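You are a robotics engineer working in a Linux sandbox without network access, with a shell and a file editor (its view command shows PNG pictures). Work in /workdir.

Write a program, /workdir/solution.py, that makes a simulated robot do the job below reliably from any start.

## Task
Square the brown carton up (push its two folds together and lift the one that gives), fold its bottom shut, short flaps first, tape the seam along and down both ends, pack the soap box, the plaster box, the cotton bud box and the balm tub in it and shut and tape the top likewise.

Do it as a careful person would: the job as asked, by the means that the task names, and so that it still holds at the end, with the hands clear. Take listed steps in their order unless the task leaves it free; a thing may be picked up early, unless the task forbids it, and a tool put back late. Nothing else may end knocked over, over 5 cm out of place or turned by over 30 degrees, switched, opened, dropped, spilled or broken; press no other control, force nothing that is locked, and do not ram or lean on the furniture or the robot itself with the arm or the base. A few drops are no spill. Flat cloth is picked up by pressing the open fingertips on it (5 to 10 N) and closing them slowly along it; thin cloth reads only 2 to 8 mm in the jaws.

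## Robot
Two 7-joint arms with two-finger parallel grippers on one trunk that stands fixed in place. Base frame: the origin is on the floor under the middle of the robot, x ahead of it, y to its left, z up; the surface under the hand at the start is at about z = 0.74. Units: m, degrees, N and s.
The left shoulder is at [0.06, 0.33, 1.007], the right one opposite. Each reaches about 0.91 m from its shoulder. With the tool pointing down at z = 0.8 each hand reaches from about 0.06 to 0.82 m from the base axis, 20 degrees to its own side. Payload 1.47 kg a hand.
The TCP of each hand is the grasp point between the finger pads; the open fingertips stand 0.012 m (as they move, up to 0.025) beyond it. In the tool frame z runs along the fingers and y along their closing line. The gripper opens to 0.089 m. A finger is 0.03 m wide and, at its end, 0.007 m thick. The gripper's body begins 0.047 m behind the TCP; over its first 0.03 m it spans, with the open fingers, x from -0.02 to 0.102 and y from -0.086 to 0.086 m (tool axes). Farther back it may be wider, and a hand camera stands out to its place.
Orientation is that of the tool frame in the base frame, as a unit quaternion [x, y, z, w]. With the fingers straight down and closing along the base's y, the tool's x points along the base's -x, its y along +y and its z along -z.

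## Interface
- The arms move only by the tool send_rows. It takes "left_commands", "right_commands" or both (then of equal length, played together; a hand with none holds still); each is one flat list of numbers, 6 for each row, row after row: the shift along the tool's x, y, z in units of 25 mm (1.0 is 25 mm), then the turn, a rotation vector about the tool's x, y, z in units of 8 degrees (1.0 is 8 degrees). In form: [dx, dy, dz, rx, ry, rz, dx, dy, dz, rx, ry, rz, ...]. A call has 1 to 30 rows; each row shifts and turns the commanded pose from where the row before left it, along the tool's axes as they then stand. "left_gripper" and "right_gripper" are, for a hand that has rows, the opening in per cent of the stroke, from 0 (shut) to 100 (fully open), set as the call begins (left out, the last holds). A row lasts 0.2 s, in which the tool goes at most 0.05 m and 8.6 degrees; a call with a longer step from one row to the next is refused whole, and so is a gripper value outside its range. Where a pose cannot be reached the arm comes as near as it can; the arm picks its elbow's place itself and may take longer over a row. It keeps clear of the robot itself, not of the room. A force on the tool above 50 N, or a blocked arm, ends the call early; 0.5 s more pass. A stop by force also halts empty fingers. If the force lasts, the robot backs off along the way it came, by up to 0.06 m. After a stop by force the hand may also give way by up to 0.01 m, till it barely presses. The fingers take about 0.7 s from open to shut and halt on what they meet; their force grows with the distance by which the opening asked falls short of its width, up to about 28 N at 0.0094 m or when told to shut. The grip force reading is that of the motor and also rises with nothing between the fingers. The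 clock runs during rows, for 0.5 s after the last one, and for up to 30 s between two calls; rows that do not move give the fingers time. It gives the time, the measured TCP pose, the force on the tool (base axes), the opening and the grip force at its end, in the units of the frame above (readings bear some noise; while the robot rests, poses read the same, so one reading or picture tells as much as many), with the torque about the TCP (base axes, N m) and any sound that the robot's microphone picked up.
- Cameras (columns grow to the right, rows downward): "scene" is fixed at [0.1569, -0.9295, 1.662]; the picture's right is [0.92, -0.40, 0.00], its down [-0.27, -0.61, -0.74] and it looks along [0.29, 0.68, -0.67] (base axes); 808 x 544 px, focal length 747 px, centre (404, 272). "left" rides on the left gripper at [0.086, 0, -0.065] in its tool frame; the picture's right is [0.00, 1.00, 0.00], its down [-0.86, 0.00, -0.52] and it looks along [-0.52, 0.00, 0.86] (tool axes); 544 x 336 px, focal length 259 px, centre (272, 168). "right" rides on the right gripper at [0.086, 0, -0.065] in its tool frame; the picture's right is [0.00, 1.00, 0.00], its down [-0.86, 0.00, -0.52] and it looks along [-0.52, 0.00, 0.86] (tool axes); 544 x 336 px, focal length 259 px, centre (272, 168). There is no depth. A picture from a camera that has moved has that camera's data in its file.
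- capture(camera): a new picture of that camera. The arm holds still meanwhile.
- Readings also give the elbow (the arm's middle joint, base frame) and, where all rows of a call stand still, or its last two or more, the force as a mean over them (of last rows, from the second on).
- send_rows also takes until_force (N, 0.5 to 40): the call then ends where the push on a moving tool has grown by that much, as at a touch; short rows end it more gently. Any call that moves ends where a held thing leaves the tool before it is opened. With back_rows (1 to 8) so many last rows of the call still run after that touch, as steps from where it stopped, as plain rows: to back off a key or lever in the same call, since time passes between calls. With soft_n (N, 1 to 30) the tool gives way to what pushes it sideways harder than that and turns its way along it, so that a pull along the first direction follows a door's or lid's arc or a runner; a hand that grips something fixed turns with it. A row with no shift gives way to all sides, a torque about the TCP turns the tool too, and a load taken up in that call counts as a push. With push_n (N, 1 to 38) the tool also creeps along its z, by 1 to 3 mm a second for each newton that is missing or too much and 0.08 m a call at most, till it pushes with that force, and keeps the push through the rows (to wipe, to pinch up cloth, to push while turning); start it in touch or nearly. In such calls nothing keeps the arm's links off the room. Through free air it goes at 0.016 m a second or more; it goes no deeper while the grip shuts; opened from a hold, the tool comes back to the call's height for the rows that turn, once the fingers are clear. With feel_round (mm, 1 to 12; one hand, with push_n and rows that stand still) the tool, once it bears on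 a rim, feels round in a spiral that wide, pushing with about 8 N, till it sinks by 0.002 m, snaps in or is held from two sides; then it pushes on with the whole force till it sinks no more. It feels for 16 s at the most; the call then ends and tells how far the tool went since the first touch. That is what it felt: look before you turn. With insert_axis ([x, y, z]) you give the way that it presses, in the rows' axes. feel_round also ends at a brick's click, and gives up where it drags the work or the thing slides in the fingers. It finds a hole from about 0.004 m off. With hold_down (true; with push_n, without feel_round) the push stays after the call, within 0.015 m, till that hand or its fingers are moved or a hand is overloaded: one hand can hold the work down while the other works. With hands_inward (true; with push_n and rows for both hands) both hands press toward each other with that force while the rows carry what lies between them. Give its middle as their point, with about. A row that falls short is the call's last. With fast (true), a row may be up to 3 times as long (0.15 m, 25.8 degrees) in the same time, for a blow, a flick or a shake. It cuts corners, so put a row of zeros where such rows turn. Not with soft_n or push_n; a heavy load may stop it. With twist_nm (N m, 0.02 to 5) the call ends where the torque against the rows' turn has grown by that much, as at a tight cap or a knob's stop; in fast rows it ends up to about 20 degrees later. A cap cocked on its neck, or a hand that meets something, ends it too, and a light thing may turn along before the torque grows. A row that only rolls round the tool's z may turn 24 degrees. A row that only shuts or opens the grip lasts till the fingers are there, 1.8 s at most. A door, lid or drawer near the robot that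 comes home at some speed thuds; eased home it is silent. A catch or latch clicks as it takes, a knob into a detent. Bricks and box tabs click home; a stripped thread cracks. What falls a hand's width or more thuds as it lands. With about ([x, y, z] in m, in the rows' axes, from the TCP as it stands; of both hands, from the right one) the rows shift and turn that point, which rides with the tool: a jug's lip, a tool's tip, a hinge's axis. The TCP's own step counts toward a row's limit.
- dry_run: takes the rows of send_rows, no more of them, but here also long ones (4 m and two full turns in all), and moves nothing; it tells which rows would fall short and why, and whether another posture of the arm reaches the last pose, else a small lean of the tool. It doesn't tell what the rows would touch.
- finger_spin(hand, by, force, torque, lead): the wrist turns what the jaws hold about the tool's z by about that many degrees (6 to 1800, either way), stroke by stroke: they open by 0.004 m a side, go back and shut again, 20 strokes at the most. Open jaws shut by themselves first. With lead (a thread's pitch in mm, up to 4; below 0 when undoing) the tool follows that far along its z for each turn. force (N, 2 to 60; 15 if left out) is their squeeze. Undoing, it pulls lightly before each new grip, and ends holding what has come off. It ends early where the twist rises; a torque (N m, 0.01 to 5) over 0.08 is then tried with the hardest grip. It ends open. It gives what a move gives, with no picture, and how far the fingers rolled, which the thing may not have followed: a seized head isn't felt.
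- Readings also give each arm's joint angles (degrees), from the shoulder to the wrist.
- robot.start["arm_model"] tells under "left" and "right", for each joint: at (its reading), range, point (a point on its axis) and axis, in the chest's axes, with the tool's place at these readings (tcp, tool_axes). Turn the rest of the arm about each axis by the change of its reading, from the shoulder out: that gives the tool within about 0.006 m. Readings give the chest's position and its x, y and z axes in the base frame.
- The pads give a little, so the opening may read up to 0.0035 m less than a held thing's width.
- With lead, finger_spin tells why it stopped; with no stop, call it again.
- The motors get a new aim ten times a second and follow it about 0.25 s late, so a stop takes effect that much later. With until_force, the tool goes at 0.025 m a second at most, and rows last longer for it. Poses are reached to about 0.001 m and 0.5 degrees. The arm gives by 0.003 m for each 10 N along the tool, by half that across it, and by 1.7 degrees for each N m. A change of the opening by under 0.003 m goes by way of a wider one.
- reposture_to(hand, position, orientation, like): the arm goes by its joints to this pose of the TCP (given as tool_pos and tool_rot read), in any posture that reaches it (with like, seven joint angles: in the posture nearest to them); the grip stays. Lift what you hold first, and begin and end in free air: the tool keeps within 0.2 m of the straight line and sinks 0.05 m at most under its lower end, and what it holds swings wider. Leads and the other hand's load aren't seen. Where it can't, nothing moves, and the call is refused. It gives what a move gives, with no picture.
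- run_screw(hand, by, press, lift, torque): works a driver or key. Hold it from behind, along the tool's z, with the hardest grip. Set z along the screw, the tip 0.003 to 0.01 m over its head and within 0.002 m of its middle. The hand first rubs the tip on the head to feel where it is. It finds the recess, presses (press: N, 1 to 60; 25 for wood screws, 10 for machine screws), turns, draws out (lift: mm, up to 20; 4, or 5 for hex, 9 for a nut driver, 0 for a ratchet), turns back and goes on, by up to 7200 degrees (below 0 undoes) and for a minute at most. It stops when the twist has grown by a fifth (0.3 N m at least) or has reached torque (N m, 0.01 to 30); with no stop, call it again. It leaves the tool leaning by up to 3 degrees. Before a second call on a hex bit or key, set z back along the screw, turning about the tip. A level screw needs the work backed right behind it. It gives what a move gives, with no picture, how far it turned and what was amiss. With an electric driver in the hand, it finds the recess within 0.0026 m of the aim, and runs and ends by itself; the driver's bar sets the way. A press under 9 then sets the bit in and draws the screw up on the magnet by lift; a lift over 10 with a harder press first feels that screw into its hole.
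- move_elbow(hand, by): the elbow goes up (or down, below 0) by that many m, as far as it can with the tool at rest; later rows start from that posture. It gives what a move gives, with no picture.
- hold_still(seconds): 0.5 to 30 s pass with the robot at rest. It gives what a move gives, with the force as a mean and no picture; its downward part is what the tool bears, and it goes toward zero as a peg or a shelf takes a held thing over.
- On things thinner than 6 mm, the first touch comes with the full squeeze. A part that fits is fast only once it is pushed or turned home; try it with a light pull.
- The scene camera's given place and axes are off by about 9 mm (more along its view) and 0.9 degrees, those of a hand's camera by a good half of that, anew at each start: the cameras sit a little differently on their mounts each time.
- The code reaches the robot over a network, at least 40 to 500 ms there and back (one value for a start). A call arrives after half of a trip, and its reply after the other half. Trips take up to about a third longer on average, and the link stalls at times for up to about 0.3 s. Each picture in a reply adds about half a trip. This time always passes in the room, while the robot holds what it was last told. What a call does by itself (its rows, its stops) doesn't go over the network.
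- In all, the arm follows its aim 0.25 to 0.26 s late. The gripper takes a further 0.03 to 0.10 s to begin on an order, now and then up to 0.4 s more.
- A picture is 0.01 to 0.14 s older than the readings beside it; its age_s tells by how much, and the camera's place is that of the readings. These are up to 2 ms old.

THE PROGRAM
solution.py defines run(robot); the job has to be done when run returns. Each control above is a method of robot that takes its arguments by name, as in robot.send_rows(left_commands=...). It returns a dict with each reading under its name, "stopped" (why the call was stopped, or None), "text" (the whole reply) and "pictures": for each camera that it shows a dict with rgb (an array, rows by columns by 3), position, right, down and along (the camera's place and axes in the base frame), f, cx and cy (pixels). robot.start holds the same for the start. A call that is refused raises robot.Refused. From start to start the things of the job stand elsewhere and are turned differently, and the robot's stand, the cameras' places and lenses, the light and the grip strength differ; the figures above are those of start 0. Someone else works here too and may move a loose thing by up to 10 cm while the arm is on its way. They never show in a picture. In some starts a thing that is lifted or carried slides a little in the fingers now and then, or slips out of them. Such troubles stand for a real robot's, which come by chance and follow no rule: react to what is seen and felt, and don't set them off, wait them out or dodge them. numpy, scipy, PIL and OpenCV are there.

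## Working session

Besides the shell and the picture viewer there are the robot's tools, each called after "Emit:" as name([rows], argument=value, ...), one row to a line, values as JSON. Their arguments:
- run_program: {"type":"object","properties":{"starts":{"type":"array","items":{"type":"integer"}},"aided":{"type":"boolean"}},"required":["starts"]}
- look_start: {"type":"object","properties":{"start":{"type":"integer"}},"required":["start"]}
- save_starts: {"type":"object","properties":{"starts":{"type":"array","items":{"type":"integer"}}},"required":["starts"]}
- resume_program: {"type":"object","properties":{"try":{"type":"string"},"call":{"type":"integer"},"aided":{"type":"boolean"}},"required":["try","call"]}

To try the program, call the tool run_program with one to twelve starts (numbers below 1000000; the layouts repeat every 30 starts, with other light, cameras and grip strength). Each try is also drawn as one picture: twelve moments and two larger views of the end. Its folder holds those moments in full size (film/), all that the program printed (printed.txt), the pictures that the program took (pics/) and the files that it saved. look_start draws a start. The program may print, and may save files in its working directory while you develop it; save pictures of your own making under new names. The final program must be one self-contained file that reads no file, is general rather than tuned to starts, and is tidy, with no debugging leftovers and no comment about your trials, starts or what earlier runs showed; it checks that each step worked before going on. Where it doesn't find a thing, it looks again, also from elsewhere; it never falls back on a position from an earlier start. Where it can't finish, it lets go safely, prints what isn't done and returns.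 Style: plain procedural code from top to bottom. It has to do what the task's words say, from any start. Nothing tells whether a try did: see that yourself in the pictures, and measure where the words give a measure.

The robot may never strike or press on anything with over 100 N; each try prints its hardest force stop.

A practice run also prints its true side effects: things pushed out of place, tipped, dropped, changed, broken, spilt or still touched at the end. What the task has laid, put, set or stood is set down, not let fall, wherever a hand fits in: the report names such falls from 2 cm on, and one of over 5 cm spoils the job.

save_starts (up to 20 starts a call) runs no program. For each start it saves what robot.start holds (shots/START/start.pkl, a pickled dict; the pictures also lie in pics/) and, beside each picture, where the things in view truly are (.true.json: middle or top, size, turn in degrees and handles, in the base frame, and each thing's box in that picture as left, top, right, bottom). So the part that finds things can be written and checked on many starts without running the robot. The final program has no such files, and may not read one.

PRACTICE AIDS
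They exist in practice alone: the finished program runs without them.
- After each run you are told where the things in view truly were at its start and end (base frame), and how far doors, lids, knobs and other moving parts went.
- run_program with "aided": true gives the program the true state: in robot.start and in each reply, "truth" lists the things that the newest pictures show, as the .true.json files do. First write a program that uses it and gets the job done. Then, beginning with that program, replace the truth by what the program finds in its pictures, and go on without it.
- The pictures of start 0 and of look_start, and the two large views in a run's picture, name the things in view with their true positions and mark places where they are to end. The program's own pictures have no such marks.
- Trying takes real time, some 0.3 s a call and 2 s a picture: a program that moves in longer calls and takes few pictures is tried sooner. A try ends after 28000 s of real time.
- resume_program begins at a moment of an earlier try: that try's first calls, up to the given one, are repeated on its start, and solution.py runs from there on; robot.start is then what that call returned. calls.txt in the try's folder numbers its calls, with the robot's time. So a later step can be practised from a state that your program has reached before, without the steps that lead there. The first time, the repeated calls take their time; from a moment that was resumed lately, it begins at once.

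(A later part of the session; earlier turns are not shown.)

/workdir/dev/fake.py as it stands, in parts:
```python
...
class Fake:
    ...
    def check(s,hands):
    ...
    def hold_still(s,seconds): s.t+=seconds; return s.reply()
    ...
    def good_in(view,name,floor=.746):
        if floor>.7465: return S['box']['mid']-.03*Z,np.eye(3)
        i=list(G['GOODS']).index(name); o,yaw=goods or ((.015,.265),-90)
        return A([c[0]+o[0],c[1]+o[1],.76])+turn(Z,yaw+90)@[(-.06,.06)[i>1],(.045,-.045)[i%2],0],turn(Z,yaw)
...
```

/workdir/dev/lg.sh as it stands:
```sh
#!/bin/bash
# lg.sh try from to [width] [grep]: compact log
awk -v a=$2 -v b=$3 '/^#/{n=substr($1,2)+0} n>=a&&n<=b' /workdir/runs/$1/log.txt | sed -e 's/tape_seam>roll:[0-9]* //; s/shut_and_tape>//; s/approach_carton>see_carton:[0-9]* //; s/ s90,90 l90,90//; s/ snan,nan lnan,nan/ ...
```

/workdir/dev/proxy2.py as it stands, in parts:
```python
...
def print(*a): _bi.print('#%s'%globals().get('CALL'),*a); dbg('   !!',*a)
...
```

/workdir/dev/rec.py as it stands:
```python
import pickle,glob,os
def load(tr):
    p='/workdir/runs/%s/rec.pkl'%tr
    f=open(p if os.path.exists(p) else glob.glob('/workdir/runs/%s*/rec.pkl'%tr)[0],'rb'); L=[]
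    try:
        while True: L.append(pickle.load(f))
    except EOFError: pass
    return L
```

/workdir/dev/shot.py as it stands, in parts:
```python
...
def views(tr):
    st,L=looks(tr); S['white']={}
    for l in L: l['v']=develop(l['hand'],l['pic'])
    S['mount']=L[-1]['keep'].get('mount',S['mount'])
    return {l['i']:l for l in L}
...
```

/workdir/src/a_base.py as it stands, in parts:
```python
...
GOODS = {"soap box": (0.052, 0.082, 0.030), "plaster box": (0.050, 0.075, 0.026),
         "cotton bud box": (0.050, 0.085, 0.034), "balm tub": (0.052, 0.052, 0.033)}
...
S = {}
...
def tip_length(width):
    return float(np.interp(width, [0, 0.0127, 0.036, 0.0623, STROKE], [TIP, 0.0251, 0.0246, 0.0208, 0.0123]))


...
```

```bash
cd /workdir; bash dev/lg.sh 056_start100 316 385 230
```

```text
#316 pack:1198 t626 L[411,-72,982] F[1,0,0] w0 B[423,-104,792] y-4 W88 up s0,-0 l-1,-1
#317 pack:1200 PIC left =good_i [421,-40,764] y-1 up0,0,10 q30
#318 look_down>rise:291 t627 L[411,-72,997] F[-1,0,0] w0
#319 look_down>swing:276 t630 L[546,268,1056] F[1,0,0] w0 q16,-8,-7,115,-3,61,10
#320 look_down>grip:260 t632 L[545,270,1056] F[1,0,0] w89
#321 find_good>look_down:641 PIC left =good_i [429,341,762] y0 up0,0,10 q28
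#322 pack>take_good:1143 t634 L[428,342,896] F[0,-1,0] w74 B[423,-104,792] y-4 W88 up snan,-0 l-1,-1
#323 pack>take_good:1144 t636 L[427,342,847] F[0,-1,1] w74
#324 pack>take_good:1145 PIC left =good_i [428,342,760] y-2 up0,0,10 q58
#325 pack>take_good:1148 t638 L[428,342,816] F[0,0,0] w74
#326 pack>take_good:1148 t640 L[428,342,777] F[-1,0,0] w74
#327 take_good>grip:260 t642 L[428,341,777] F[1,1,0] w51
#328 pack>take_good:1165 t643 L[429,342,858] F[1,0,-1] w51 bal[428,342,843] y-89 t0
#329 pack:1180 t645 L[388,342,980] F[0,0,0] w51 bal[388,341,965] y-89 t0
#330 pack:1182 t647 L[405,99,1000] F[0,0,0] w51 B[423,-104,792] y-4 W88 up s0,-0 l-1,-1 bal[405,100,985] y-134 t0
#331 approach_work>approach_carton:629 t649 L[413,-73,984] F[-1,0,-1] w51 R[388,-326,972] F[0,0,0] w60 bal[413,-73,969] y176 t0
#332 PIC left
#333 PIC right =carton B[424,-105,792] y-5 W86 up f0,0,-1,-1 q184
#334 advance>touch:307 t653 L[405,-75,958] F[1,0,0] w51 bal[401,-74,944] y176 t16
#335 advance>touch:307 t657 L[403,-74,872] F[0,0,-2] w51 bal[399,-74,858] y176 t16
#336 advance>touch:307 t658 L[416,-75,864] F[-2,1,-2] w51 B[423,-103,792] y-4 W88 up s0,-0 l-2,-1 bal[412,-75,850] y176 t16
#337 advance>touch:307 t660 L[417,-76,828] F[-1,0,-1] w51 B[424,-103,792] y-5 W88 up s0,nan l-2,-1 bal[413,-75,814] y176 t16
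#338 pack>advance:302 t661 L[407,-56,823] F[1,0,-1] w51 B[423,-102,792] y-5 W88 up s0,-0 l-2,-2 bal[403,-55,809] y176 t16
#339 pack:1188 t663 L[406,-56,817] F[0,-1,0] w51 B[422,-102,792] y-5 W88 up s0,-0 l-2,-2 pla[393,-147,760] y-3 t0 bal[403,-56,803] y176 t16 STOP row 4 (left hand): the force on the tool changed by as much
#340 release>grip:260 t664 L[406,-56,817] F[0,-1,0] w59 B[420,-101,792] y-4 W88 up s0,-0 l-1,-1 soa[469,-109,761] y-4 t3 bud[416,-42,764] y179 t0 bal[401,-55,798] y177 t0
#341 pack:1191 t665 L[406,-56,824] F[0,0,1] w59 B[420,-101,792] y-4 W88 up s0,-0 l-1,-2
#342 pack:1192 t667 L[426,-64,829] F[1,0,0] w53 B[422,-101,792] y-5 W88 up s0,-0 l-2,-2 bud[419,-41,764] y179 t0 bal[429,-64,803] y178 t15
#343 pack:1197 t668 L[427,-75,829] F[-1,1,0] w53 B[423,-101,792] y-5 W88 up s0,nan l-2,-1 bal[429,-74,803] y178 t15
#344 pack:1198 t670 L[427,-76,982] F[2,-1,-1] w53 B[423,-101,792] y-5 W88 up s0,-0 l-2,-1 bal[429,-76,956] y178 t15
#345 pack:1200 PIC left =good_i None q0 !! Trouble: the balm tub is not seen in the carton
#346 let_go:1213 t671 R[384,-354,993] F[0,0,0] w60
#347 let_go:1213 t673 L[426,-77,1019] F[0,0,-1] w53 bal[428,-77,992] y178 t15
#348 let_go>rise:291 t674 L[427,-77,1061] F[0,1,-1] w53 R[385,-353,1059] F[0,0,0] w60 bal[429,-77,1034] y178 t15
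#349 look_down>swing:276 t676 L[413,13,1094] F[0,1,-1] w53 q38,-10,10,110,-14,70,6 bal[422,16,1069] y-129 t31
#350 look_down>swing:276 t678 L[384,96,1089] F[0,0,0] w53 q45,-33,2,136,-25,57,56 bal[397,98,1066] y-81 t34
#351 look_down>grip:260 t680 L[384,95,1089] F[0,0,0] w89 bal[434,35,765] y165 t88 <thud>
#352 find_carton>look_down:641 PIC left
#353 look_down>swing:276 t682 R[369,-331,1060] F[0,0,0] w60 q-6,-37,-8,137,17,78,-56
#354 look_down>swing:276 t684 R[384,-305,1090] F[0,0,0] w60 q7,-56,0,151,-5,54,8
#355 look_down>grip:260 t686 R[384,-305,1090] F[-1,0,0] w89
#356 find_carton>look_down:641 PIC right =carton B[424,-101,792] y-5 W87 up f-1,0,-2,-1 q267
#357 find_stray>swing:276 t690 R[350,-420,1059] F[1,0,0] w89 q-16,-35,-1,133,0,82,-17
#358 find_stray>swing:276 t692 L[426,-22,1107] F[0,0,0] w89 q40,-12,8,116,-13,54,55
#359 fetch_good>find_stray:1255 PIC left
#360 find_stray>swing:276 t694 L[348,-130,1097] F[-1,0,0] w89 q50,7,25,96,-42,79,80
#361 fetch_good>find_stray:1255 PIC left =good_i None q8 =good_i None q8
#362 find_stray>swing:276 t697 L[523,103,1106] F[1,-1,0] w89 q23,-12,4,116,-3,50,31
#363 fetch_good>find_stray:1255 PIC left
#364 find_stray>swing:276 t699 L[446,-6,1098] F[1,0,-1] w89 q37,-8,16,114,-38,61,65
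#365 fetch_good>find_stray:1255 PIC left =good_i [435,34,763] y162 up0,10,-1 q30 =good_i None q7 =good_i None q8 =good_i None q6
#366 seize>swing:276 t702 L[426,81,1040] F[0,0,0] w89 q25,-14,8,122,2,63,19
#367 seize>swing:276 t703 L[430,114,1040] F[0,-1,0] w89 q15,-20,-1,133,41,61,-26
#368 seize>grip:260 t705 L[430,114,1040] F[1,0,1] w53
#369 advance>touch:307 t712 L[429,115,868] F[0,-1,0] w53
#370 advance>touch:307 t717 L[433,54,791] F[-1,0,4] w54 B[423,-102,792] y-5 W88 up s0,nan l-2,-1
#371 seize>grip:260 t719 L[435,51,796] F[-1,-1,12] w40 soa[472,-111,761] y-5 t3 bud[421,-43,764] y178 t0 bal[437,36,765] y165 t88
#372 fetch_good>seize:1301 t722 L[430,115,868] F[0,0,0] w38 B[423,-102,792] y-5 W88 up s0,-0 l-2,-1 bal[432,99,836] y168 t86
#373 fetch_good>set_down:1316 t724 L[430,115,960] F[0,0,0] w38 bal[443,115,927] y115 t117
#374 fetch_good>set_down:1316 t726 L[423,132,960] F[0,-1,-1] w38 bal[434,133,927] y132 t114
#375 fetch_good>set_down:1316 t727 L[414,149,960] F[0,0,0] w38 bal[425,150,926] y151 t110
#376 fetch_good>set_down:1317 t729 L[415,149,898] F[0,0,-1] w38 bal[426,156,865] y142 t118
#377 fetch_good>set_down:1318 t734 L[416,148,802] F[0,-1,0] w38 bal[427,155,770] y142 t118 STOP row 4 (left hand): the force on the tool changed by as much
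#378 fetch_good>set_down:1319 t735 L[416,148,802] F[-1,0,0] w38 STOP row 1 (left hand): the force on the tool changed by as much
#379 release>grip:260 t736 L[416,148,802] F[0,0,1] w63 bal[432,166,768] y174 t98
#380 topple>grip:260 t738 L[416,148,802] F[0,0,0] w88 bal[429,170,766] y-171 t88
#381 fetch_good>topple:1326 t739 L[416,149,800] F[0,0,0] w88
#382 fetch_good>topple:1327 t743 L[415,217,800] F[0,0,1] w88 B[423,-102,792] y-5 W88 up s0,-0 lnan,-1 bal[430,185,765] y-175 t88
#383 fetch_good:1386 t744 L[414,216,881] F[0,0,1] w88 B[423,-102,792] y-5 W88 up s0,-0 l-2,-1 bal[436,185,766] y-177 t88
#384 fetch_good>rise:291 t746 L[415,218,1059] F[1,0,0] w88
#385 find_stray>swing:276 t747 R[350,-420,1059] F[0,0,1] w89 q-16,-35,-1,133,-1,82,-17
```

```bash
cd /workdir; bash dev/lg.sh 056_start98 84 149 175 | awk 'NR<14 || NR>26'
```

```text
#84 fold_long_flaps>touch:307 t202 L[290,-190,1005] F[-1,0,0] w0 R[515,-229,1004] F[0,0,0] w0
#85 fold_long_flaps:860 t203 L[310,-191,1006] F[-1,0,-1] w0 R[495,-230,1005] F[0,1,1] w0 B[407,-136,866] y-0 W88 bo s86,86 l1,1
#86 fold_long_flaps:861 t208 L[382,-191,946] F[0,-2,4] w0 R[428,-228,947] F[-2,-1,6] w0 B[415,-135,866] y-7 W89 bo s90,90 l89,90
#87 fold_long_flaps:864 t209 L[385,-182,952] F[-1,-1,2] w20 R[428,-228,947] F[0,0,6] w0 B[416,-133,866] y-7 W87 bo s90,90 l84,90
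#88 fold_long_flaps:864 t210 L[390,-174,950] F[0,-2,3] w40 R[428,-228,947] F[0,0,5] w0 B[416,-133,866] y-7 W87 bo s90,90 l85,90
#89 fold_long_flaps:864 t211 L[397,-167,949] F[-2,-2,4] w61 R[428,-228,947] F[0,0,5] w0 B[416,-133,866] y-7 W87 bo s90,90 l84,90
#90 fold_long_flaps:865 t212 L[401,-168,942] F[-4,3,14] w62 R[429,-228,946] F[2,0,3] w0 B[419,-133,866] y-7 W87 bo
#91 fold_long_flaps:867 t214 L[402,-168,942] F[-2,2,12] w61 R[428,-228,962] F[0,0,0] w0 B[420,-133,866] y-7 W87 bo
#92 fold_long_flaps:868 t215 L[402,-168,942] F[-2,2,14] w61 R[428,-320,1051] F[0,0,0] w0
#93 fold_long_flaps>see_carton:516 PIC right =carton B[420,-135,866] y-7 W87 bo f90,90,90,90 q82
#94 look_down>swing:276 t218 L[402,-168,942] F[-2,2,13] w61 R[452,-388,1054] F[0,0,-1] w0 q-12,-29,-6,136,21,58,19
#95 look_down>swing:276 t220 L[402,-168,942] F[-2,2,13] w61 R[460,-456,1060] F[-1,0,0] w0 q-23,-33,1,143,17,42,-32
#96 look_down>grip:260 t222 L[402,-168,942] F[-1,0,13] w61 R[460,-456,1060] F[0,0,0] w89
#110 bring_gun>advance:302 t252 L[403,-168,942] F[0,1,12] w61 R[554,-213,998] F[0,0,-3] w22 tap[564,-120,926] y83 t90
#111 bring_gun>advance:302 t253 L[403,-168,942] F[-1,1,13] w61 R[549,-68,1035] F[0,0,-4] w22 tap[557,0,940] y82 t90
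#112 bring_gun>advance:302 t255 L[403,-168,942] F[-2,1,13] w61 R[497,-1,1120] F[0,-1,-4] w22 tap[502,42,1011] y82 t90
#113 bring_gun>advance:302 t256 L[403,-168,942] F[-1,2,12] w61 R[441,25,1124] F[0,0,-5] w22 tap[444,50,1009] y79 t90
#114 check_seat>see_held_gun:588 PIC right =see_he True roller -49,34,255 tau 101 grip -94,-19,5 q38
#115 bring_gun>advance:302 t258 L[403,-168,942] F[-2,1,12] w61 R[440,27,1120] F[0,0,-4] w22 tap[441,52,1005] y84 t90 b86 s-149 h-60 v2 f0.9 a79
#116 t260 L[403,-168,942] F[-2,0,13] w61 R[435,1,1120] F[0,2,-5] w22 b86 s-126 h-60 v-0 f1.8 a-12
#117 t262 L[403,-168,942] F[-2,2,13] w61 R[436,-1,1120] F[0,1,-4] w22 b86 s-125 h-60 v1 f2.4 a27
#118 t263 L[403,-168,942] F[-1,1,13] w61 R[435,-3,1122] F[0,3,-4] w22 b86 s-125 h-58 v1 f3.1 a23
#119 t264 L[403,-168,942] F[-2,2,13] w61 R[434,-4,1121] F[0,2,-4] w22 b86 s-124 h-59 v1 f3.4 a24
#120 t266 L[403,-168,942] F[-1,2,13] w61 R[433,-5,1122] F[1,4,-4] w22 b86 s-123 h-58 v-0 f3.8 a17
#121 t267 L[403,-168,942] F[-2,1,12] w61 R[434,-7,1122] F[0,4,-4] w22 b86 s-123 h-58 v-0 f4.1 a7
#122 t268 L[402,-168,942] F[-1,1,12] w61 R[433,-8,1123] F[1,5,-4] w22 B[420,-134,866] y-7 W87 bo b86 s-123 h-57 v-0 f4.7 a17
#123 t270 L[402,-168,942] F[-1,1,12] w61 R[433,-11,1124] F[1,5,-3] w22 b86 s-122 h-56 v0 f5.6 a20
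#124 t271 L[402,-169,942] F[-2,-1,12] w61 R[433,-12,1137] F[0,5,-4] w22 <rip> b86 s-121 h-43 v0 f5.6 a8
#125 t273 L[402,-169,942] F[-1,-1,13] w61 R[433,-11,1150] F[1,5,-3] w22 B[420,-134,866] y-6 W87 bo <rip> b86 s-121 h-30 v0 f5.4 a24
#126 t275 L[402,-169,942] F[-2,-1,12] w61 R[433,-11,1153] F[1,6,-4] w22 b86 s-121 h-27 v-0 f5.1 a7
#127 t276 L[402,-169,942] F[-2,0,12] w61 R[433,-12,1158] F[0,5,-4] w22 B[419,-134,866] y-6 W87 bo b86 s-120 h-22 v-0 f5.3 a12
#128 t277 L[402,-169,942] F[0,-1,12] w61 R[434,-12,1163] F[1,5,-4] w22 <rip> b86 s-120 h-17 v1 f5.1 a9
#129 t279 L[402,-169,942] F[-2,0,13] w61 R[433,-14,1167] F[0,6,-4] w22 B[419,-135,866] y-6 W87 bo b86 s-120 h-13 v-0 f5.7 a10
#130 t280 L[402,-169,942] F[-2,0,12] w61 R[433,-13,1172] F[0,5,-3] w22 b86 s-119 h-8 v-0 f5.3 a18
#131 t281 L[402,-169,942] F[-1,0,11] w61 R[433,-13,1177] F[1,5,-2] w22 b86 s-119 h-3 v1 f6.0 a33
#132 t283 L[402,-169,942] F[-1,-1,12] w61 R[433,-12,1181] F[1,4,-1] w22 <rip> b86 s-117 h1 v1 f5.7 a50
#133 t284 L[402,-169,942] F[-1,-1,13] w61 R[433,-12,1182] F[0,3,-2] w22 b86 s-116 h2 v1 f4.6 a49
#134 t285 L[402,-169,942] F[-1,-2,12] w61 R[432,-12,1183] F[1,3,-3] w22 b86 s-116 h3 v-1 f3.6 a37
#135 t287 L[402,-169,942] F[0,-1,13] w61 R[432,-15,1187] F[0,3,-2] w22 b86 s-114 h7 v-2 f4.6 a41
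#136 t288 L[402,-169,942] F[-1,-1,14] w61 R[432,-17,1186] F[0,5,0] w22 b86 s-113 h6 v-1 f6.9 a50
#137 t290 L[402,-169,942] F[-1,0,12] w61 R[432,-18,1186] F[0,5,-1] w22 b86 s-114 h6 v-1 f6.0 a42
#138 tape_seam:1051 t291 L[401,-166,944] F[-1,0,0] w60 R[434,-21,1182] F[0,0,-4] w22 B[415,-156,866] y-6 W88 bo tap[436,7,1067] y80 t90 STOP row 5 (left hand): the held thing 
#139 tape_seam:1051 t292 R[433,-24,1181] F[0,1,-4] w22 B[414,-164,866] y-5 W88 bo tap[434,0,1065] y81 t90
#140 tape_seam:1051 t294 L[400,-167,963] F[0,0,0] w60 R[433,-24,1180] F[0,0,-4] w22
#141 tape_seam:1052 t295 L[281,-153,962] F[0,0,0] w60 R[433,-24,1180] F[1,1,-4] w22 b86 s-90 h1 v1 f1.0 a54
#142 t298 R[427,-69,1178] F[0,0,-4] w22 B[411,-187,866] y-4 W88 bo b81 s-69 h-2 v-0 f1.1 a71
#143 t301 R[421,-125,1173] F[0,1,-3] w22 B[409,-210,866] y-4 W88 bo b73 s-47 h-5 v0 f1.8 a86
#144 t305 R[415,-184,1161] F[0,1,-4] w22 B[407,-235,866] y-4 W88 bo b65 s-24 h-8 v-1 f0.5 a58
#145 t308 R[408,-243,1141] F[0,0,-4] w22 B[404,-263,866] y-4 W88 bo b57 s1 h-16 v-0 f1.0 a91
#146 t312 R[401,-306,1114] F[1,1,-4] w22 B[402,-296,866] y-2 W88 bo <snap> b48 s29 h-22 v0 f0.8 a66
#147 t315 R[393,-366,1076] F[0,1,-4] w22 B[400,-335,866] y1 W88 bo b38 s53 h-33 v-1 f1.0 a65
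#148 t318 R[387,-417,1036] F[0,2,-3] w22 B[402,-385,866] y3 W88 bo b29 s78 h-44 v-2 f1.5 a65
#149 t321 R[385,-451,1012] F[0,2,4] w22 B[403,-413,866] y4 W88 bo b25 s96 h-45 v0 f6.3 a86
```

```bash
cd /workdir; bash dev/lg.sh 056_start100 236 316 235 'advance|pack:|release|!!' | grep -v take_good | sed -e 's/ W88 up//; s/ s[0-9na,-]* l[0-9na,-]*//; s/advance>touch:307/t/'
```

```text
#236 pack:1182 t487 L[406,114,1000] F[0,1,-1] w52 B[405,-85,792] y-2 soa[424,133,984] y-45 t0
#240 t t493 L[426,-114,959] F[0,0,-1] w52 soa[431,-89,943] y-2 t16
#241 t t497 L[427,-115,872] F[0,0,-1] w52 soa[432,-89,856] y-2 t16
#242 t t498 L[414,-114,865] F[1,0,-1] w52 B[404,-85,793] y-3 soa[419,-88,849] y-2 t16
#243 t t500 L[414,-114,828] F[0,0,-1] w52 B[404,-85,792] y-3 soa[420,-88,813] y-2 t16
#244 pack>advance:302 t501 L[426,-134,824] F[0,0,-1] w52 B[409,-88,792] y-2 soa[431,-108,808] y-2 t16
#245 pack:1188 t504 L[426,-133,785] F[-1,0,0] w52 B[410,-89,792] y-2 soa[432,-107,769] y-2 t16 STOP row 12 (left hand): the force on the tool changed by as muc
#246 release>grip:260 t506 L[426,-133,785] F[0,0,0] w59 B[411,-89,792] y-1 soa[434,-106,761] y-4 t3
#247 pack:1191 t508 L[425,-133,823] F[-1,1,1] w59
#248 pack:1192 t510 L[390,-126,830] F[0,0,0] w0
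#249 pack:1195 t512 L[389,-130,781] F[1,-1,0] w0
#250 pack:1196 t514 L[413,-130,782] F[-1,0,1] w0 soa[449,-102,761] y11 t3
#251 pack:1197 t516 L[404,-115,829] F[0,0,0] w0
#252 pack:1198 t518 L[403,-114,984] F[1,0,0] w0 B[411,-89,792] y-1
#253 pack:1200 PIC left =good_i [450,-103,762] y11 up0,0,10 q51
#267 pack:1180 t538 L[268,340,980] F[0,0,-1] w49 pla[266,340,962] y-89 t0
#268 pack:1182 t541 L[405,114,1000] F[0,0,-1] w49 B[411,-89,792] y-1 pla[403,113,982] y-45 t0
#272 t t547 L[389,-117,959] F[0,-1,-1] w49 pla[384,-120,942] y-2 t16
#273 t t551 L[388,-118,872] F[-1,-1,0] w49 pla[383,-120,854] y-2 t16
#274 t t552 L[401,-118,865] F[0,0,0] w49 B[411,-89,793] y-1 pla[396,-121,848] y-2 t16
#275 t t554 L[401,-117,828] F[0,0,0] w49 B[412,-89,792] y-1 pla[395,-120,811] y-2 t16
#276 pack>advance:302 t555 L[389,-136,824] F[1,0,0] w49 B[409,-91,792] y-1 pla[384,-139,806] y-2 t16
#277 pack:1188 t558 L[389,-136,784] F[1,-1,0] w49 pla[384,-139,767] y-2 t16 STOP row 12 (left hand): the force on the tool changed by as muc
#278 release>grip:260 t565 L[388,-136,784] F[0,0,-1] w53 B[409,-91,793] y-2
#279 pack:1191 t566 L[389,-136,825] F[1,0,0] w56 B[408,-100,793] y-5 soa[455,-109,761] y-4 t3 pla[379,-145,760] y-4 t0
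#280 pack:1192 t568 L[410,-128,829] F[1,0,0] w0
#281 pack:1197 t569 L[411,-119,830] F[-2,0,0] w0
#282 pack:1198 t571 L[410,-116,984] F[0,-1,0] w0 B[408,-100,792] y-5
#283 pack:1200 PIC left =good_i [380,-145,760] y-4 up0,0,10 q45
#297 pack:1180 t592 L[389,432,980] F[0,0,-1] w49 bud[387,432,965] y-89 t0
#298 pack:1182 t595 L[405,110,1001] F[0,0,0] w49 B[408,-100,792] y-5 bud[403,112,987] y-134 t0
#302 t t601 L[434,-76,959] F[-1,0,-1] w49 bud[437,-74,945] y174 t16
#303 t t605 L[436,-76,873] F[0,0,0] w49 bud[440,-74,859] y174 t16
#304 t t606 L[423,-74,865] F[0,0,0] w49 B[408,-100,793] y-5 bud[427,-72,851] y174 t16
#305 t t608 L[422,-74,829] F[0,0,-1] w49 bud[426,-72,815] y174 t16
#306 pack>advance:302 t609 L[435,-56,823] F[-1,0,0] w49 B[410,-99,793] y-6 bud[439,-55,810] y174 t16
#307 pack:1188 t611 L[436,-57,807] F[-1,0,0] w49 B[411,-99,793] y-7 soa[458,-109,761] y-5 t3 pla[381,-143,760] y-5 t0 bud[440,-55,794] y174 t16 STOP row 6 (left hand): the force on the tool changed by as much
#308 release>grip:260 t613 L[436,-57,808] F[0,0,0] w57 B[414,-98,793] y-8 soa[461,-109,761] y-6 t3 pla[383,-141,760] y-6 t0 bud[443,-47,783] y168 t28
#309 pack:1191 t614 L[435,-56,823] F[0,0,0] w56
#310 pack:1192 t616 L[401,-60,829] F[0,0,0] w52 B[398,-105,793] y-4 soa[445,-114,761] y-2 t3 pla[370,-151,760] y-3 t0 bud[402,-47,786] y166 t29
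#311 pack:1195 t617 L[401,-59,827] F[-1,0,-1] w52 B[397,-103,793] y-4 soa[445,-111,761] y-2 t3 pla[369,-148,760] y-3 t0 bud[402,-43,787] y167 t23 STOP row 2 (left hand): the force on the tool changed by as much
#312 pack:1196 t620 L[424,-63,804] F[-14,6,37] w41 B[425,-103,792] y-5 soa[474,-112,760] y-5 t3 pla[396,-148,760] y-4 t0 bud[427,-42,771] y174 t21
#313 pack:1197 t622 L[414,-68,822] F[0,0,0] w0 B[423,-103,792] y-4 soa[471,-112,761] y-4 t3 bud[419,-44,764] y179 t0 STOP row 4 (left hand): the held thing left the tool; the comman
#314 pack:1197 t623 R[407,-316,971] F[0,0,0] w60
#315 pack:1197 t624 L[412,-71,829] F[0,-1,0] w0
#316 pack:1198 t626 L[411,-72,982] F[1,0,0] w0 B[423,-104,792] y-4
```

```bash
cd /workdir; bash dev/lg.sh 056_start100 224 236 200 | cut -c1-170; n=$(grep -n "pla\[" runs/056_start115/log.txt | grep "release" | head -1 | sed 's/.*#\([0-9]*\) .*/\1/'); bash dev/lg.sh 056_start115 236 290 235 'advance|pack:11[89]|release|!!' | grep -v take_good | sed -e 's/ W88 up//; s/ s[0-9na,-]* l[0-9na,-]*//; s/advance>touch:307/t/'; echo; grep -h "pack:1188" runs/05[456]*/log.txt | awk '{split($4,a,/[],[]/); printf "%s%s ", a[4], ($0~/STOP/?"*":"")}'; echo;  grep -h "fold_long_flaps:861" runs/056*/log.txt | cut -c1-135
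```

```text
#224 look_down>swing:276 t468 L[460,209,1005] F[0,1,0] w60 q9,-15,-4,130,28,64,-54
#225 look_down>swing:276 t470 L[546,284,1056] F[0,0,1] w60 q11,-9,-5,115,-2,60,7
#226 look_down>grip:260 t471 L[546,284,1056] F[0,0,-1] w89
#227 find_good>look_down:641 PIC left =good_i [305,431,761] y90 up0,0,10 q32
#228 pack>take_good:1143 t474 L[306,432,896] F[0,-1,0] w74 B[405,-85,792] y-2 W88 up snan,0 l1,1
#229 pack>take_good:1144 t475 L[305,432,847] F[0,-1,0] w74
#230 pack>take_good:1145 PIC left soa[311,430,761] y-89 t0 =good_i [308,430,761] y91 up0,0,10 q85
#231 pack>take_good:1148 t477 L[308,430,816] F[0,1,0] w74 soa[334,431,761] y-89 t0
#232 pack>take_good:1148 t479 L[308,430,777] F[1,0,0] w74
#233 take_good>grip:260 t481 L[308,430,777] F[0,-1,0] w52
#234 pack>take_good:1165 t483 L[308,430,858] F[1,1,-1] w52 soa[335,430,842] y-89 t0
#235 pack:1180 t484 L[268,429,979] F[0,0,-1] w52 soa[294,429,962] y-89 t0
#236 pack:1182 t487 L[406,114,1000] F[0,1,-1] w52 B[405,-85,792] y-2 W88 up s0,0 l1,1 soa[424,133,984] y-45 t0

#239 pack:1180 t480 L[458,253,979] F[0,1,-2] w52 soa[455,253,962] y89 t0
#240 pack:1182 t482 L[405,113,1000] F[0,0,-1] w52 soa[403,111,983] y135 t0
#244 t t488 L[425,-114,958] F[0,-1,-1] w52 soa[429,-118,942] y178 t16
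#245 t t492 L[426,-114,872] F[0,0,-1] w52 soa[430,-117,856] y178 t16
#246 t t493 L[413,-114,864] F[0,0,-1] w52 B[403,-86,793] y-3 soa[417,-117,848] y178 t16
#247 t t495 L[413,-114,828] F[0,0,0] w52 B[403,-86,792] y-3 soa[418,-117,812] y178 t16
#248 pack>advance:302 t496 L[424,-133,823] F[0,0,0] w52 B[408,-89,792] y-2 soa[429,-136,807] y178 t16
#249 pack:1188 t499 L[425,-133,785] F[1,-1,0] w52 B[409,-89,792] y-2 soa[429,-136,769] y178 t16 STOP row 12 (left hand): the force on the tool changed by as muc
#250 release>grip:260 t501 L[425,-133,785] F[0,0,1] w59 B[410,-89,792] y-1 soa[431,-136,762] y178 t0
#251 pack:1191 t503 L[424,-132,824] F[0,0,0] w59
#252 pack:1192 t505 L[390,-124,829] F[-1,0,0] w0 B[407,-90,792] y-2 soa[427,-136,762] y177 t0
#253 pack:1195 t507 L[389,-128,794] F[0,0,1] w0 B[408,-90,792] y-2 STOP row 7 (left hand): the force on the tool changed by as much
#254 pack:1196 t509 L[412,-135,793] F[-4,1,18] w0 B[429,-97,792] y-2 soa[450,-144,762] y178 t0
#255 pack:1197 t510 L[404,-115,829] F[0,0,0] w0 B[427,-97,792] y-2 soa[447,-139,762] y177 t0
#256 pack:1198 t512 L[404,-112,983] F[0,0,0] w0 B[427,-97,792] y-2
#270 pack:1180 t532 L[460,344,980] F[1,0,-1] w49 pla[455,344,961] y89 t0
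#271 pack:1182 t534 L[405,115,999] F[0,0,-1] w49 B[427,-97,792] y-2 pla[402,112,981] y134 t0
#278 t t542 L[403,-124,959] F[1,0,-1] w49 pla[397,-128,941] y178 t16
#279 t t546 L[402,-123,874] F[0,-1,0] w49 pla[396,-127,856] y178 t16
#280 t t547 L[415,-123,865] F[-1,0,-1] w49 B[427,-97,793] y-2 pla[409,-127,847] y178 t16
#281 t t549 L[414,-125,829] F[0,0,0] w49 B[427,-97,792] y-2 pla[409,-129,811] y178 t16
#282 pack>advance:302 t550 L[402,-143,824] F[0,-1,0] w49 B[424,-98,792] y-2 soa[444,-140,762] y177 t0 pla[397,-147,806] y178 t16
#283 pack:1188 t552 L[402,-142,807] F[0,0,0] w49 B[423,-98,792] y-2 pla[396,-146,789] y178 t16 STOP row 6 (left hand): the force on the tool changed by as much
#284 release>grip:260 t554 L[402,-142,807] F[1,1,-1] w57 B[422,-99,792] y-2 pla[387,-145,760] y176 t0
#285 pack:1191 t555 L[402,-144,824] F[1,0,0] w57 B[421,-99,792] y-2
#286 pack:1192 t557 L[424,-138,830] F[0,-1,0] w0
#287 pack:1197 t558 L[424,-128,830] F[0,0,0] w0
#288 pack:1198 t560 L[424,-126,984] F[0,0,0] w0 B[421,-98,792] y-2


785* 784* 807* 817* 787* 787* 785* 783* 785* 788* 784* 785* 785* 807* 785* 783* 782* 783* 784* 784* 
#88 shut_and_tape>fold_long_flaps:861 t216 L[381,-190,945] F[1,-2,5] w0 R[428,-227,947] F[-1,2,5] w0 B[414,-135,866] y-5 W89 bo s90,90 
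#89 shut_and_tape>fold_long_flaps:861 t225 L[380,-161,944] F[1,-1,6] w0 R[426,-199,947] F[-1,-1,5] w0 B[411,-108,866] y-6 W90 bo s90,90
#370 shut_and_tape>fold_long_flaps:861 t788 L[373,-139,871] F[-2,0,4] w0 R[420,-179,873] F[-1,-2,5] w0 B[400,-88,792] y-2 W90 up s90,90
#89 shut_and_tape>fold_long_flaps:861 t215 L[380,-187,945] F[1,-2,5] w0 R[426,-224,946] F[-1,-0,6] w0 B[409,-134,866] y-3 W91 bo s90,90
#374 shut_and_tape>fold_long_flaps:861 t750 L[378,-138,870] F[-1,-1,5] w0 R[424,-178,873] F[-2,-1,5] w0 B[406,-86,792] y-2 W90 up s90,9
#444 shut_and_tape>fold_long_flaps:861 t892 L[373,-137,870] F[-2,0,6] w0 R[417,-179,872] F[-1,-0,7] w0 B[403,-88,792] y-4 W90 up s90,90
#507 shut_and_tape>fold_long_flaps:861 t1013 L[374,-138,870] F[-0,1,6] w0 R[416,-179,872] F[-1,-1,4] w0 B[405,-89,792] y-6 W90 up s90,9
#92 shut_and_tape>fold_long_flaps:861 t218 L[378,-183,944] F[0,-2,6] w0 R[424,-221,947] F[-1,1,7] w0 B[412,-133,866] y-8 W89 bo s90,90 
#378 shut_and_tape>fold_long_flaps:861 t738 L[391,-143,871] F[0,0,5] w0 R[437,-182,873] F[-0,-2,6] w0 B[420,-95,792] y-1 W90 up s90,90 
#85 shut_and_tape>fold_long_flaps:861 t212 L[382,-186,944] F[0,-2,6] w0 R[427,-223,946] F[-3,0,7] w0 B[412,-133,866] y-5 W89 bo s90,90 
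#370 shut_and_tape>fold_long_flaps:861 t752 L[382,-140,871] F[-2,1,5] w0 R[430,-179,873] F[-2,-0,4] w0 B[412,-88,792] y-2 W90 up s90,90
#86 shut_and_tape>fold_long_flaps:861 t208 L[382,-191,946] F[0,-2,4] w0 R[428,-228,947] F[-2,-1,6] w0 B[415,-135,866] y-7 W89 bo s90,90
```

```bash
cd /workdir; bash dev/lg.sh 056_start114 391 397 200; bash dev/lg.sh 056_start114 462 490 200; python - <<'E'
import sys,glob; sys.path.insert(0,'/workdir/dev')
from rec import load
import numpy as np
for d in sorted(glob.glob('/workdir/runs/05[56]*')):
    L=load(d.split('/')[-1]); o=[]
    for i,e in enumerate(L[1:],1):
        if e[0]=='hold_still' and any(f[0]=='lift_gun' for f in e[3]):
            nx=[x[2]['right_contact_force'][2] for x in L[i+1:i+9] if x[0]=='send_rows']
            o.append('%.1f/%.1f'%(e[2]['right_contact_force'][2],np.mean(nx)))
    print(d[-12:],o)
E
```

```text
#391 lift_gun>touch:307 t778 L[399,-116,868] F[-4,2,14] w61 R[402,-467,787] F[-1,0,0] w56
#392 take_gun>lift_gun:913 t780 L[399,-116,868] F[-3,2,14] w61 R[401,-467,787] F[2,0,1] w22
#393 take_gun>lift_gun:918 t784 L[399,-116,871] F[-2,1,7] w59 R[453,-464,929] F[1,1,1] w18 B[407,-87,792] y-2 W90 up s90,90 l88,88 STOP row 17 (right hand): the held thing left the tool; the comm
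#394 take_gun>lift_gun:918 t785 L[399,-116,868] F[-4,3,14] w61 B[406,-87,792] y-2 W90 up
#395 take_gun>lift_gun:918 t788 L[400,-116,868] F[-3,3,15] w61 R[550,-460,994] F[0,0,0] w18 B[407,-87,792] y-2 W90 up
#396 lift_gun>grip:260 t790 L[400,-116,868] F[-3,2,14] w61 R[550,-460,994] F[0,-1,0] w0 B[406,-87,792] y-2 W90 up !! Trouble: a thing slipped out of the right hand
#397 let_go:1213 t792 L[400,-116,868] F[-4,2,14] w61 R[531,-462,1022] F[0,0,0] w0

#462 take_gun>lift_gun:913 t922 L[394,-116,868] F[-4,4,15] w61 R[398,-465,788] F[2,-1,0] w22
#463 take_gun>lift_gun:918 t928 L[394,-116,868] F[-4,3,14] w61 R[550,-460,994] F[1,1,-1] w22 tap[596,-442,885] y0 t64
#464 lift_gun>grip:260 t929 L[394,-116,868] F[-3,3,14] w61 R[549,-460,994] F[0,0,-3] w22
#465 take_gun>lift_gun:920 t931 L[394,-116,868] F[-4,3,15] w61 R[549,-461,1034] F[0,0,-5] w22 tap[596,-442,924] y1 t64
#466 lift_gun>wait:264 t932 L[394,-116,868] F[-4,2,14] w61 R[549,-461,1033] F[0,0,-4] w22
#467 check_seat>see_held_gun:588 PIC right =see_he True roller -43,33,264 tau 98 grip -102,-18,8 q65
#468 bring_gun>advance:302 t936 L[394,-116,868] F[-4,3,14] w61 R[549,-413,1016] F[0,0,-4] w22 tap[551,-325,934] y85 t89
#469 bring_gun>advance:302 t938 L[394,-116,868] F[-3,2,14] w61 R[565,-161,1001] F[0,0,-4] w22 tap[567,-66,927] y86 t89
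#470 bring_gun>advance:302 t941 L[394,-116,868] F[-4,3,14] w61 R[554,-16,1041] F[-1,-1,-4] w22 B[405,-88,792] y-4 W90 up
#471 bring_gun>advance:302 t942 L[394,-116,868] F[-4,2,15] w61 R[476,52,1053] F[1,-1,-4] w22
#472 bring_gun>advance:302 t944 L[394,-116,868] F[-3,2,15] w61 R[417,78,1054] F[0,0,-4] w22
#473 check_seat>see_held_gun:588 PIC right =see_he True roller -42,37,301 tau 100 grip -138,-17,-4 q43 !! Trouble: the tape gun does not hang in the fingers as it should
#474 let_go:1215 t947 L[394,-116,868] F[-4,3,14] w61 R[478,50,1096] F[0,1,-4] w22
#475 let_go:1215 t949 L[394,-116,868] F[-3,2,15] w61 R[554,-18,1086] F[-1,1,-4] w22
#476 let_go:1215 t953 L[394,-116,868] F[-3,2,14] w61 R[565,-163,1043] F[0,0,-3] w22
#477 let_go:1215 t958 L[394,-116,868] F[-4,3,14] w61 R[548,-415,1056] F[1,1,-5] w22
#478 let_go:1215 t962 L[395,-116,868] F[-3,3,14] w61 R[550,-462,1074] F[0,0,-5] w22
#479 let_go:1215 t964 L[398,-116,910] F[0,1,6] w60 R[550,-462,1074] F[0,0,-3] w22 B[407,-89,792] y-5 W90 up s88,88 l56,56 soa[452,-136,762] y175 t0 bud[456,-48,764] y-6 t0 tap[618,-440,935] y4 t65 STO
#480 let_go:1215 t964 L[398,-116,910] F[1,0,5] w60 R[550,-461,1077] F[0,1,-3] w22 B[406,-89,792] y-5 W90 up s88,88 l56,56 tap[618,-441,938] y2 t65
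#481 let_go:1215 t966 L[392,-115,924] F[-1,-1,0] w60 R[550,-461,1076] F[0,0,-4] w22 B[405,-89,792] y-6 W90 up s87,87 l53,53
#482 let_go>rise:291 t967 L[393,-116,994] F[0,0,0] w60 R[550,-461,1076] F[1,1,-4] w22
#483 let_go>return_gun:955 t968 R[496,-463,1081] F[-1,0,-5] w22 tap[578,-444,949] y1 t60
#484 return_gun>see_held_gun:588 PIC right =see_he True roller -39,38,295 tau 99 grip -132,-18,-2 q66
#485 let_go>return_gun:957 t970 R[501,-462,1044] F[-1,0,-3] w22 tap[582,-443,912] y1 t60
#486 let_go>return_gun:958 t973 R[502,-463,1013] F[0,-1,-4] w22 tap[583,-443,881] y1 t60 STOP row 7 (right hand): the force on the tool changed by as muc
#487 let_go>return_gun:959 t978 R[350,-468,808] F[1,0,-2] w22 tap[497,-447,774] y2 t3
#488 let_go>return_gun:960 t980 R[349,-469,796] F[0,0,0] w22 tap[496,-447,769] y2 t0 STOP row 7 (right hand): the force on the tool changed by as muc
#489 release>grip:260 t982 R[350,-469,796] F[0,-1,0] w56
#490 let_go>return_gun:962 t983 R[350,-468,865] F[0,0,0] w56

/055_start34 ['-4.3/-4.3', '-3.9/-4.0']
/055_start53 ['-3.4/-4.1', '-4.1/-2.6', '-4.0/-4.0']
/055_start66 ['-4.6/-4.1', '-3.8/-4.0']
/055_start68 ['-4.9/-4.2', '-4.3/-4.0', '-4.3/-4.0']
056_start100 ['-4.0/-3.9']
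056_start107 ['-4.2/-3.8', '-4.2/-4.0']
056_start114 ['-4.9/-3.8', '-4.5/-3.9', '-3.8/-3.6']
056_start115 ['-4.1/-3.9', '-4.2/-4.5']
056_start116 ['-4.1/-4.2', '-4.1/-4.1']
/056_start98 ['-5.0/-4.0']
```

```bash
cd /workdir
cat dev/shot.py; cat > tmp/hg.py <<'E'
import sys,glob
exec(open('/workdir/dev/shot.py').read().split("if __name__")[0])
for d in sorted(glob.glob('/workdir/runs/05[56]*')):
    t=d.split('/')[-1]; V=views(t); L=load(t); o=[]
    for i,v in V.items():
        fr=[f[0] for f in L[i][3]]
        if 'pack' in fr and 'approach_work' in fr and v['hand']=='left':
            T={x['name']:x for x in L[i][2].get('truth',[])}
            k=i
            while L[k][0]=='capture': k-=1
            p=np.array(L[k][2]['left_tool_pos'])
            for name in GOODS:
                if name in T and T[name]['centre'][2]>.9:
                    g=good_in([v],name,p[2]-tip_length(GOODS[name][0])-.009); tr=np.array(T[name]['centre'])
                    o.append('%s %s/%s q%s'%(name[:3],None if g is None else np.round((g[0]-p)[:2]*1000).astype(int),np.round((tr-p)[:2]*1000).astype(int),S.get('q')))
    print(t[-3:],' | '.join(o))
E
python tmp/hg.py
```

```text
"""helpers: views of a recorded run, with the run's own mounts"""
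exec(open('/workdir/dev/vis.py').read())
def views(tr):
    st,L=looks(tr); S['white']={}
    for l in L: l['v']=develop(l['hand'],l['pic'])
    S['mount']=L[-1]['keep'].get('mount',S['mount'])
    return {l['i']:l for l in L}
if __name__=='__main__' and sys.argv[0].endswith('shot.py'):
    ims=[]
    for a in sys.argv[2:]:
        tr,ids=a.split(':'); V=views(tr)
        for i in (V if ids=='all' else eval('['+ids+']')):
            i=sorted(V)[i] if i<0 else i
            if i not in V: continue
            p=V[i]['v']['rgb'].astype(float); ims.append(label(np.clip(p*225/np.percentile(p,90),0,255).astype(np.uint8),'%s %d %s'%(tr.split('start')[-1],i,V[i]['hand'][0])))
    c=int(sys.argv[1]); mont(ims,c,'tmp/m.png',min(1,2.6/c))Traceback (most recent call last):
  File "/workdir/tmp/hg.py", line 14, in <module>
    g=good_in([v],name,p[2]-tip_length(GOODS[name][0])-.009); tr=np.array(T[name]['centre'])
  File "see", line 614, in good_in
  File "see", line 605, in good_evidence
  File "see", line 389, in coloured
KeyError: 'hue'
```

```bash
cd /workdir; sed -i "s/for i,v in V.items():/for i,l in V.items():\n        v=l['v']/" tmp/hg.py; python tmp/hg.py
```

```text
t34 soa [-1 29]/[0 2] q44 | pla [-3  0]/[ 0 -2] q37 | cot [ -1 -26]/[0 0] q49 | bal [0 1]/[ 0 -2] q38
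t53 soa [ 0 27]/[ 0 -4] q68 | pla [-2  3]/[ 0 -1] q43 | cot [1 4]/[1 7] q33 | bal [1 3]/[0 2] q24
t66 soa [-1  2]/[0 0] q43 | pla [-2 24]/[ 0 -1] q36 | cot [ 1 -2]/[0 0] q47 | bal [0 0]/[-1 -1] q34
t68 soa [-3  4]/[0 2] q56 | pla [-5  1]/[1 0] q30 | cot [  1 -26]/[1 1] q45 | bal [ 2 -1]/[-1 -3] q29
100 soa [ 1 28]/[ 1 26] q70 | pla [ 0 -1]/[ 0 -3] q40 | cot [  1 -24]/[0 3] q48 | bal [2 2]/[0 0] q34
107 soa [ 0 27]/[0 3] q43 | pla [-2 -1]/[-1  1] q43 | cot [ -1 -26]/[ 0 -1] q51 | bal [0 0]/[ 0 -3] q39
114 soa [2 0]/[0 1] q46 | pla [2 1]/[-1  3] q43 | cot [ -2 -22]/[ 0 -1] q54 | bal [-2  5]/[ 0 -4] q35
115 soa [ 1 30]/[ 0 -3] q51 | pla [0 1]/[ 0 -4] q43 | pla [ 0 25]/[-1 -4] q48 | cot [-2  0]/[0 4] q34 | bal [-2  0]/[0 1] q35
116 soa [ 3 28]/[0 1] q46 | pla [ 4 21]/[ 0 -4] q47 | cot [ -1 -23]/[0 2] q52 | bal [-1  3]/[0 0] q36
t98 
```

```bash
cd /workdir; grep -h -B1 "PIC left" runs/056_start116/log.txt | grep -A1 "approach_work" | grep -E "soa|pla|bud|bal" | cut -c1-60 | head -5; python dev/shot.py 2 056_start100:238,300 056_start116:238,240,241,237,236
```

```text
#235 approach_work>approach_carton:629 t489 L[408,-113,984] 
#267 approach_work>approach_carton:629 t544 L[406,-114,984] 
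#296 approach_work>approach_carton:629 t592 L[414,-59,984] F
#326 approach_work>approach_carton:629 t644 L[413,-63,986] F
```

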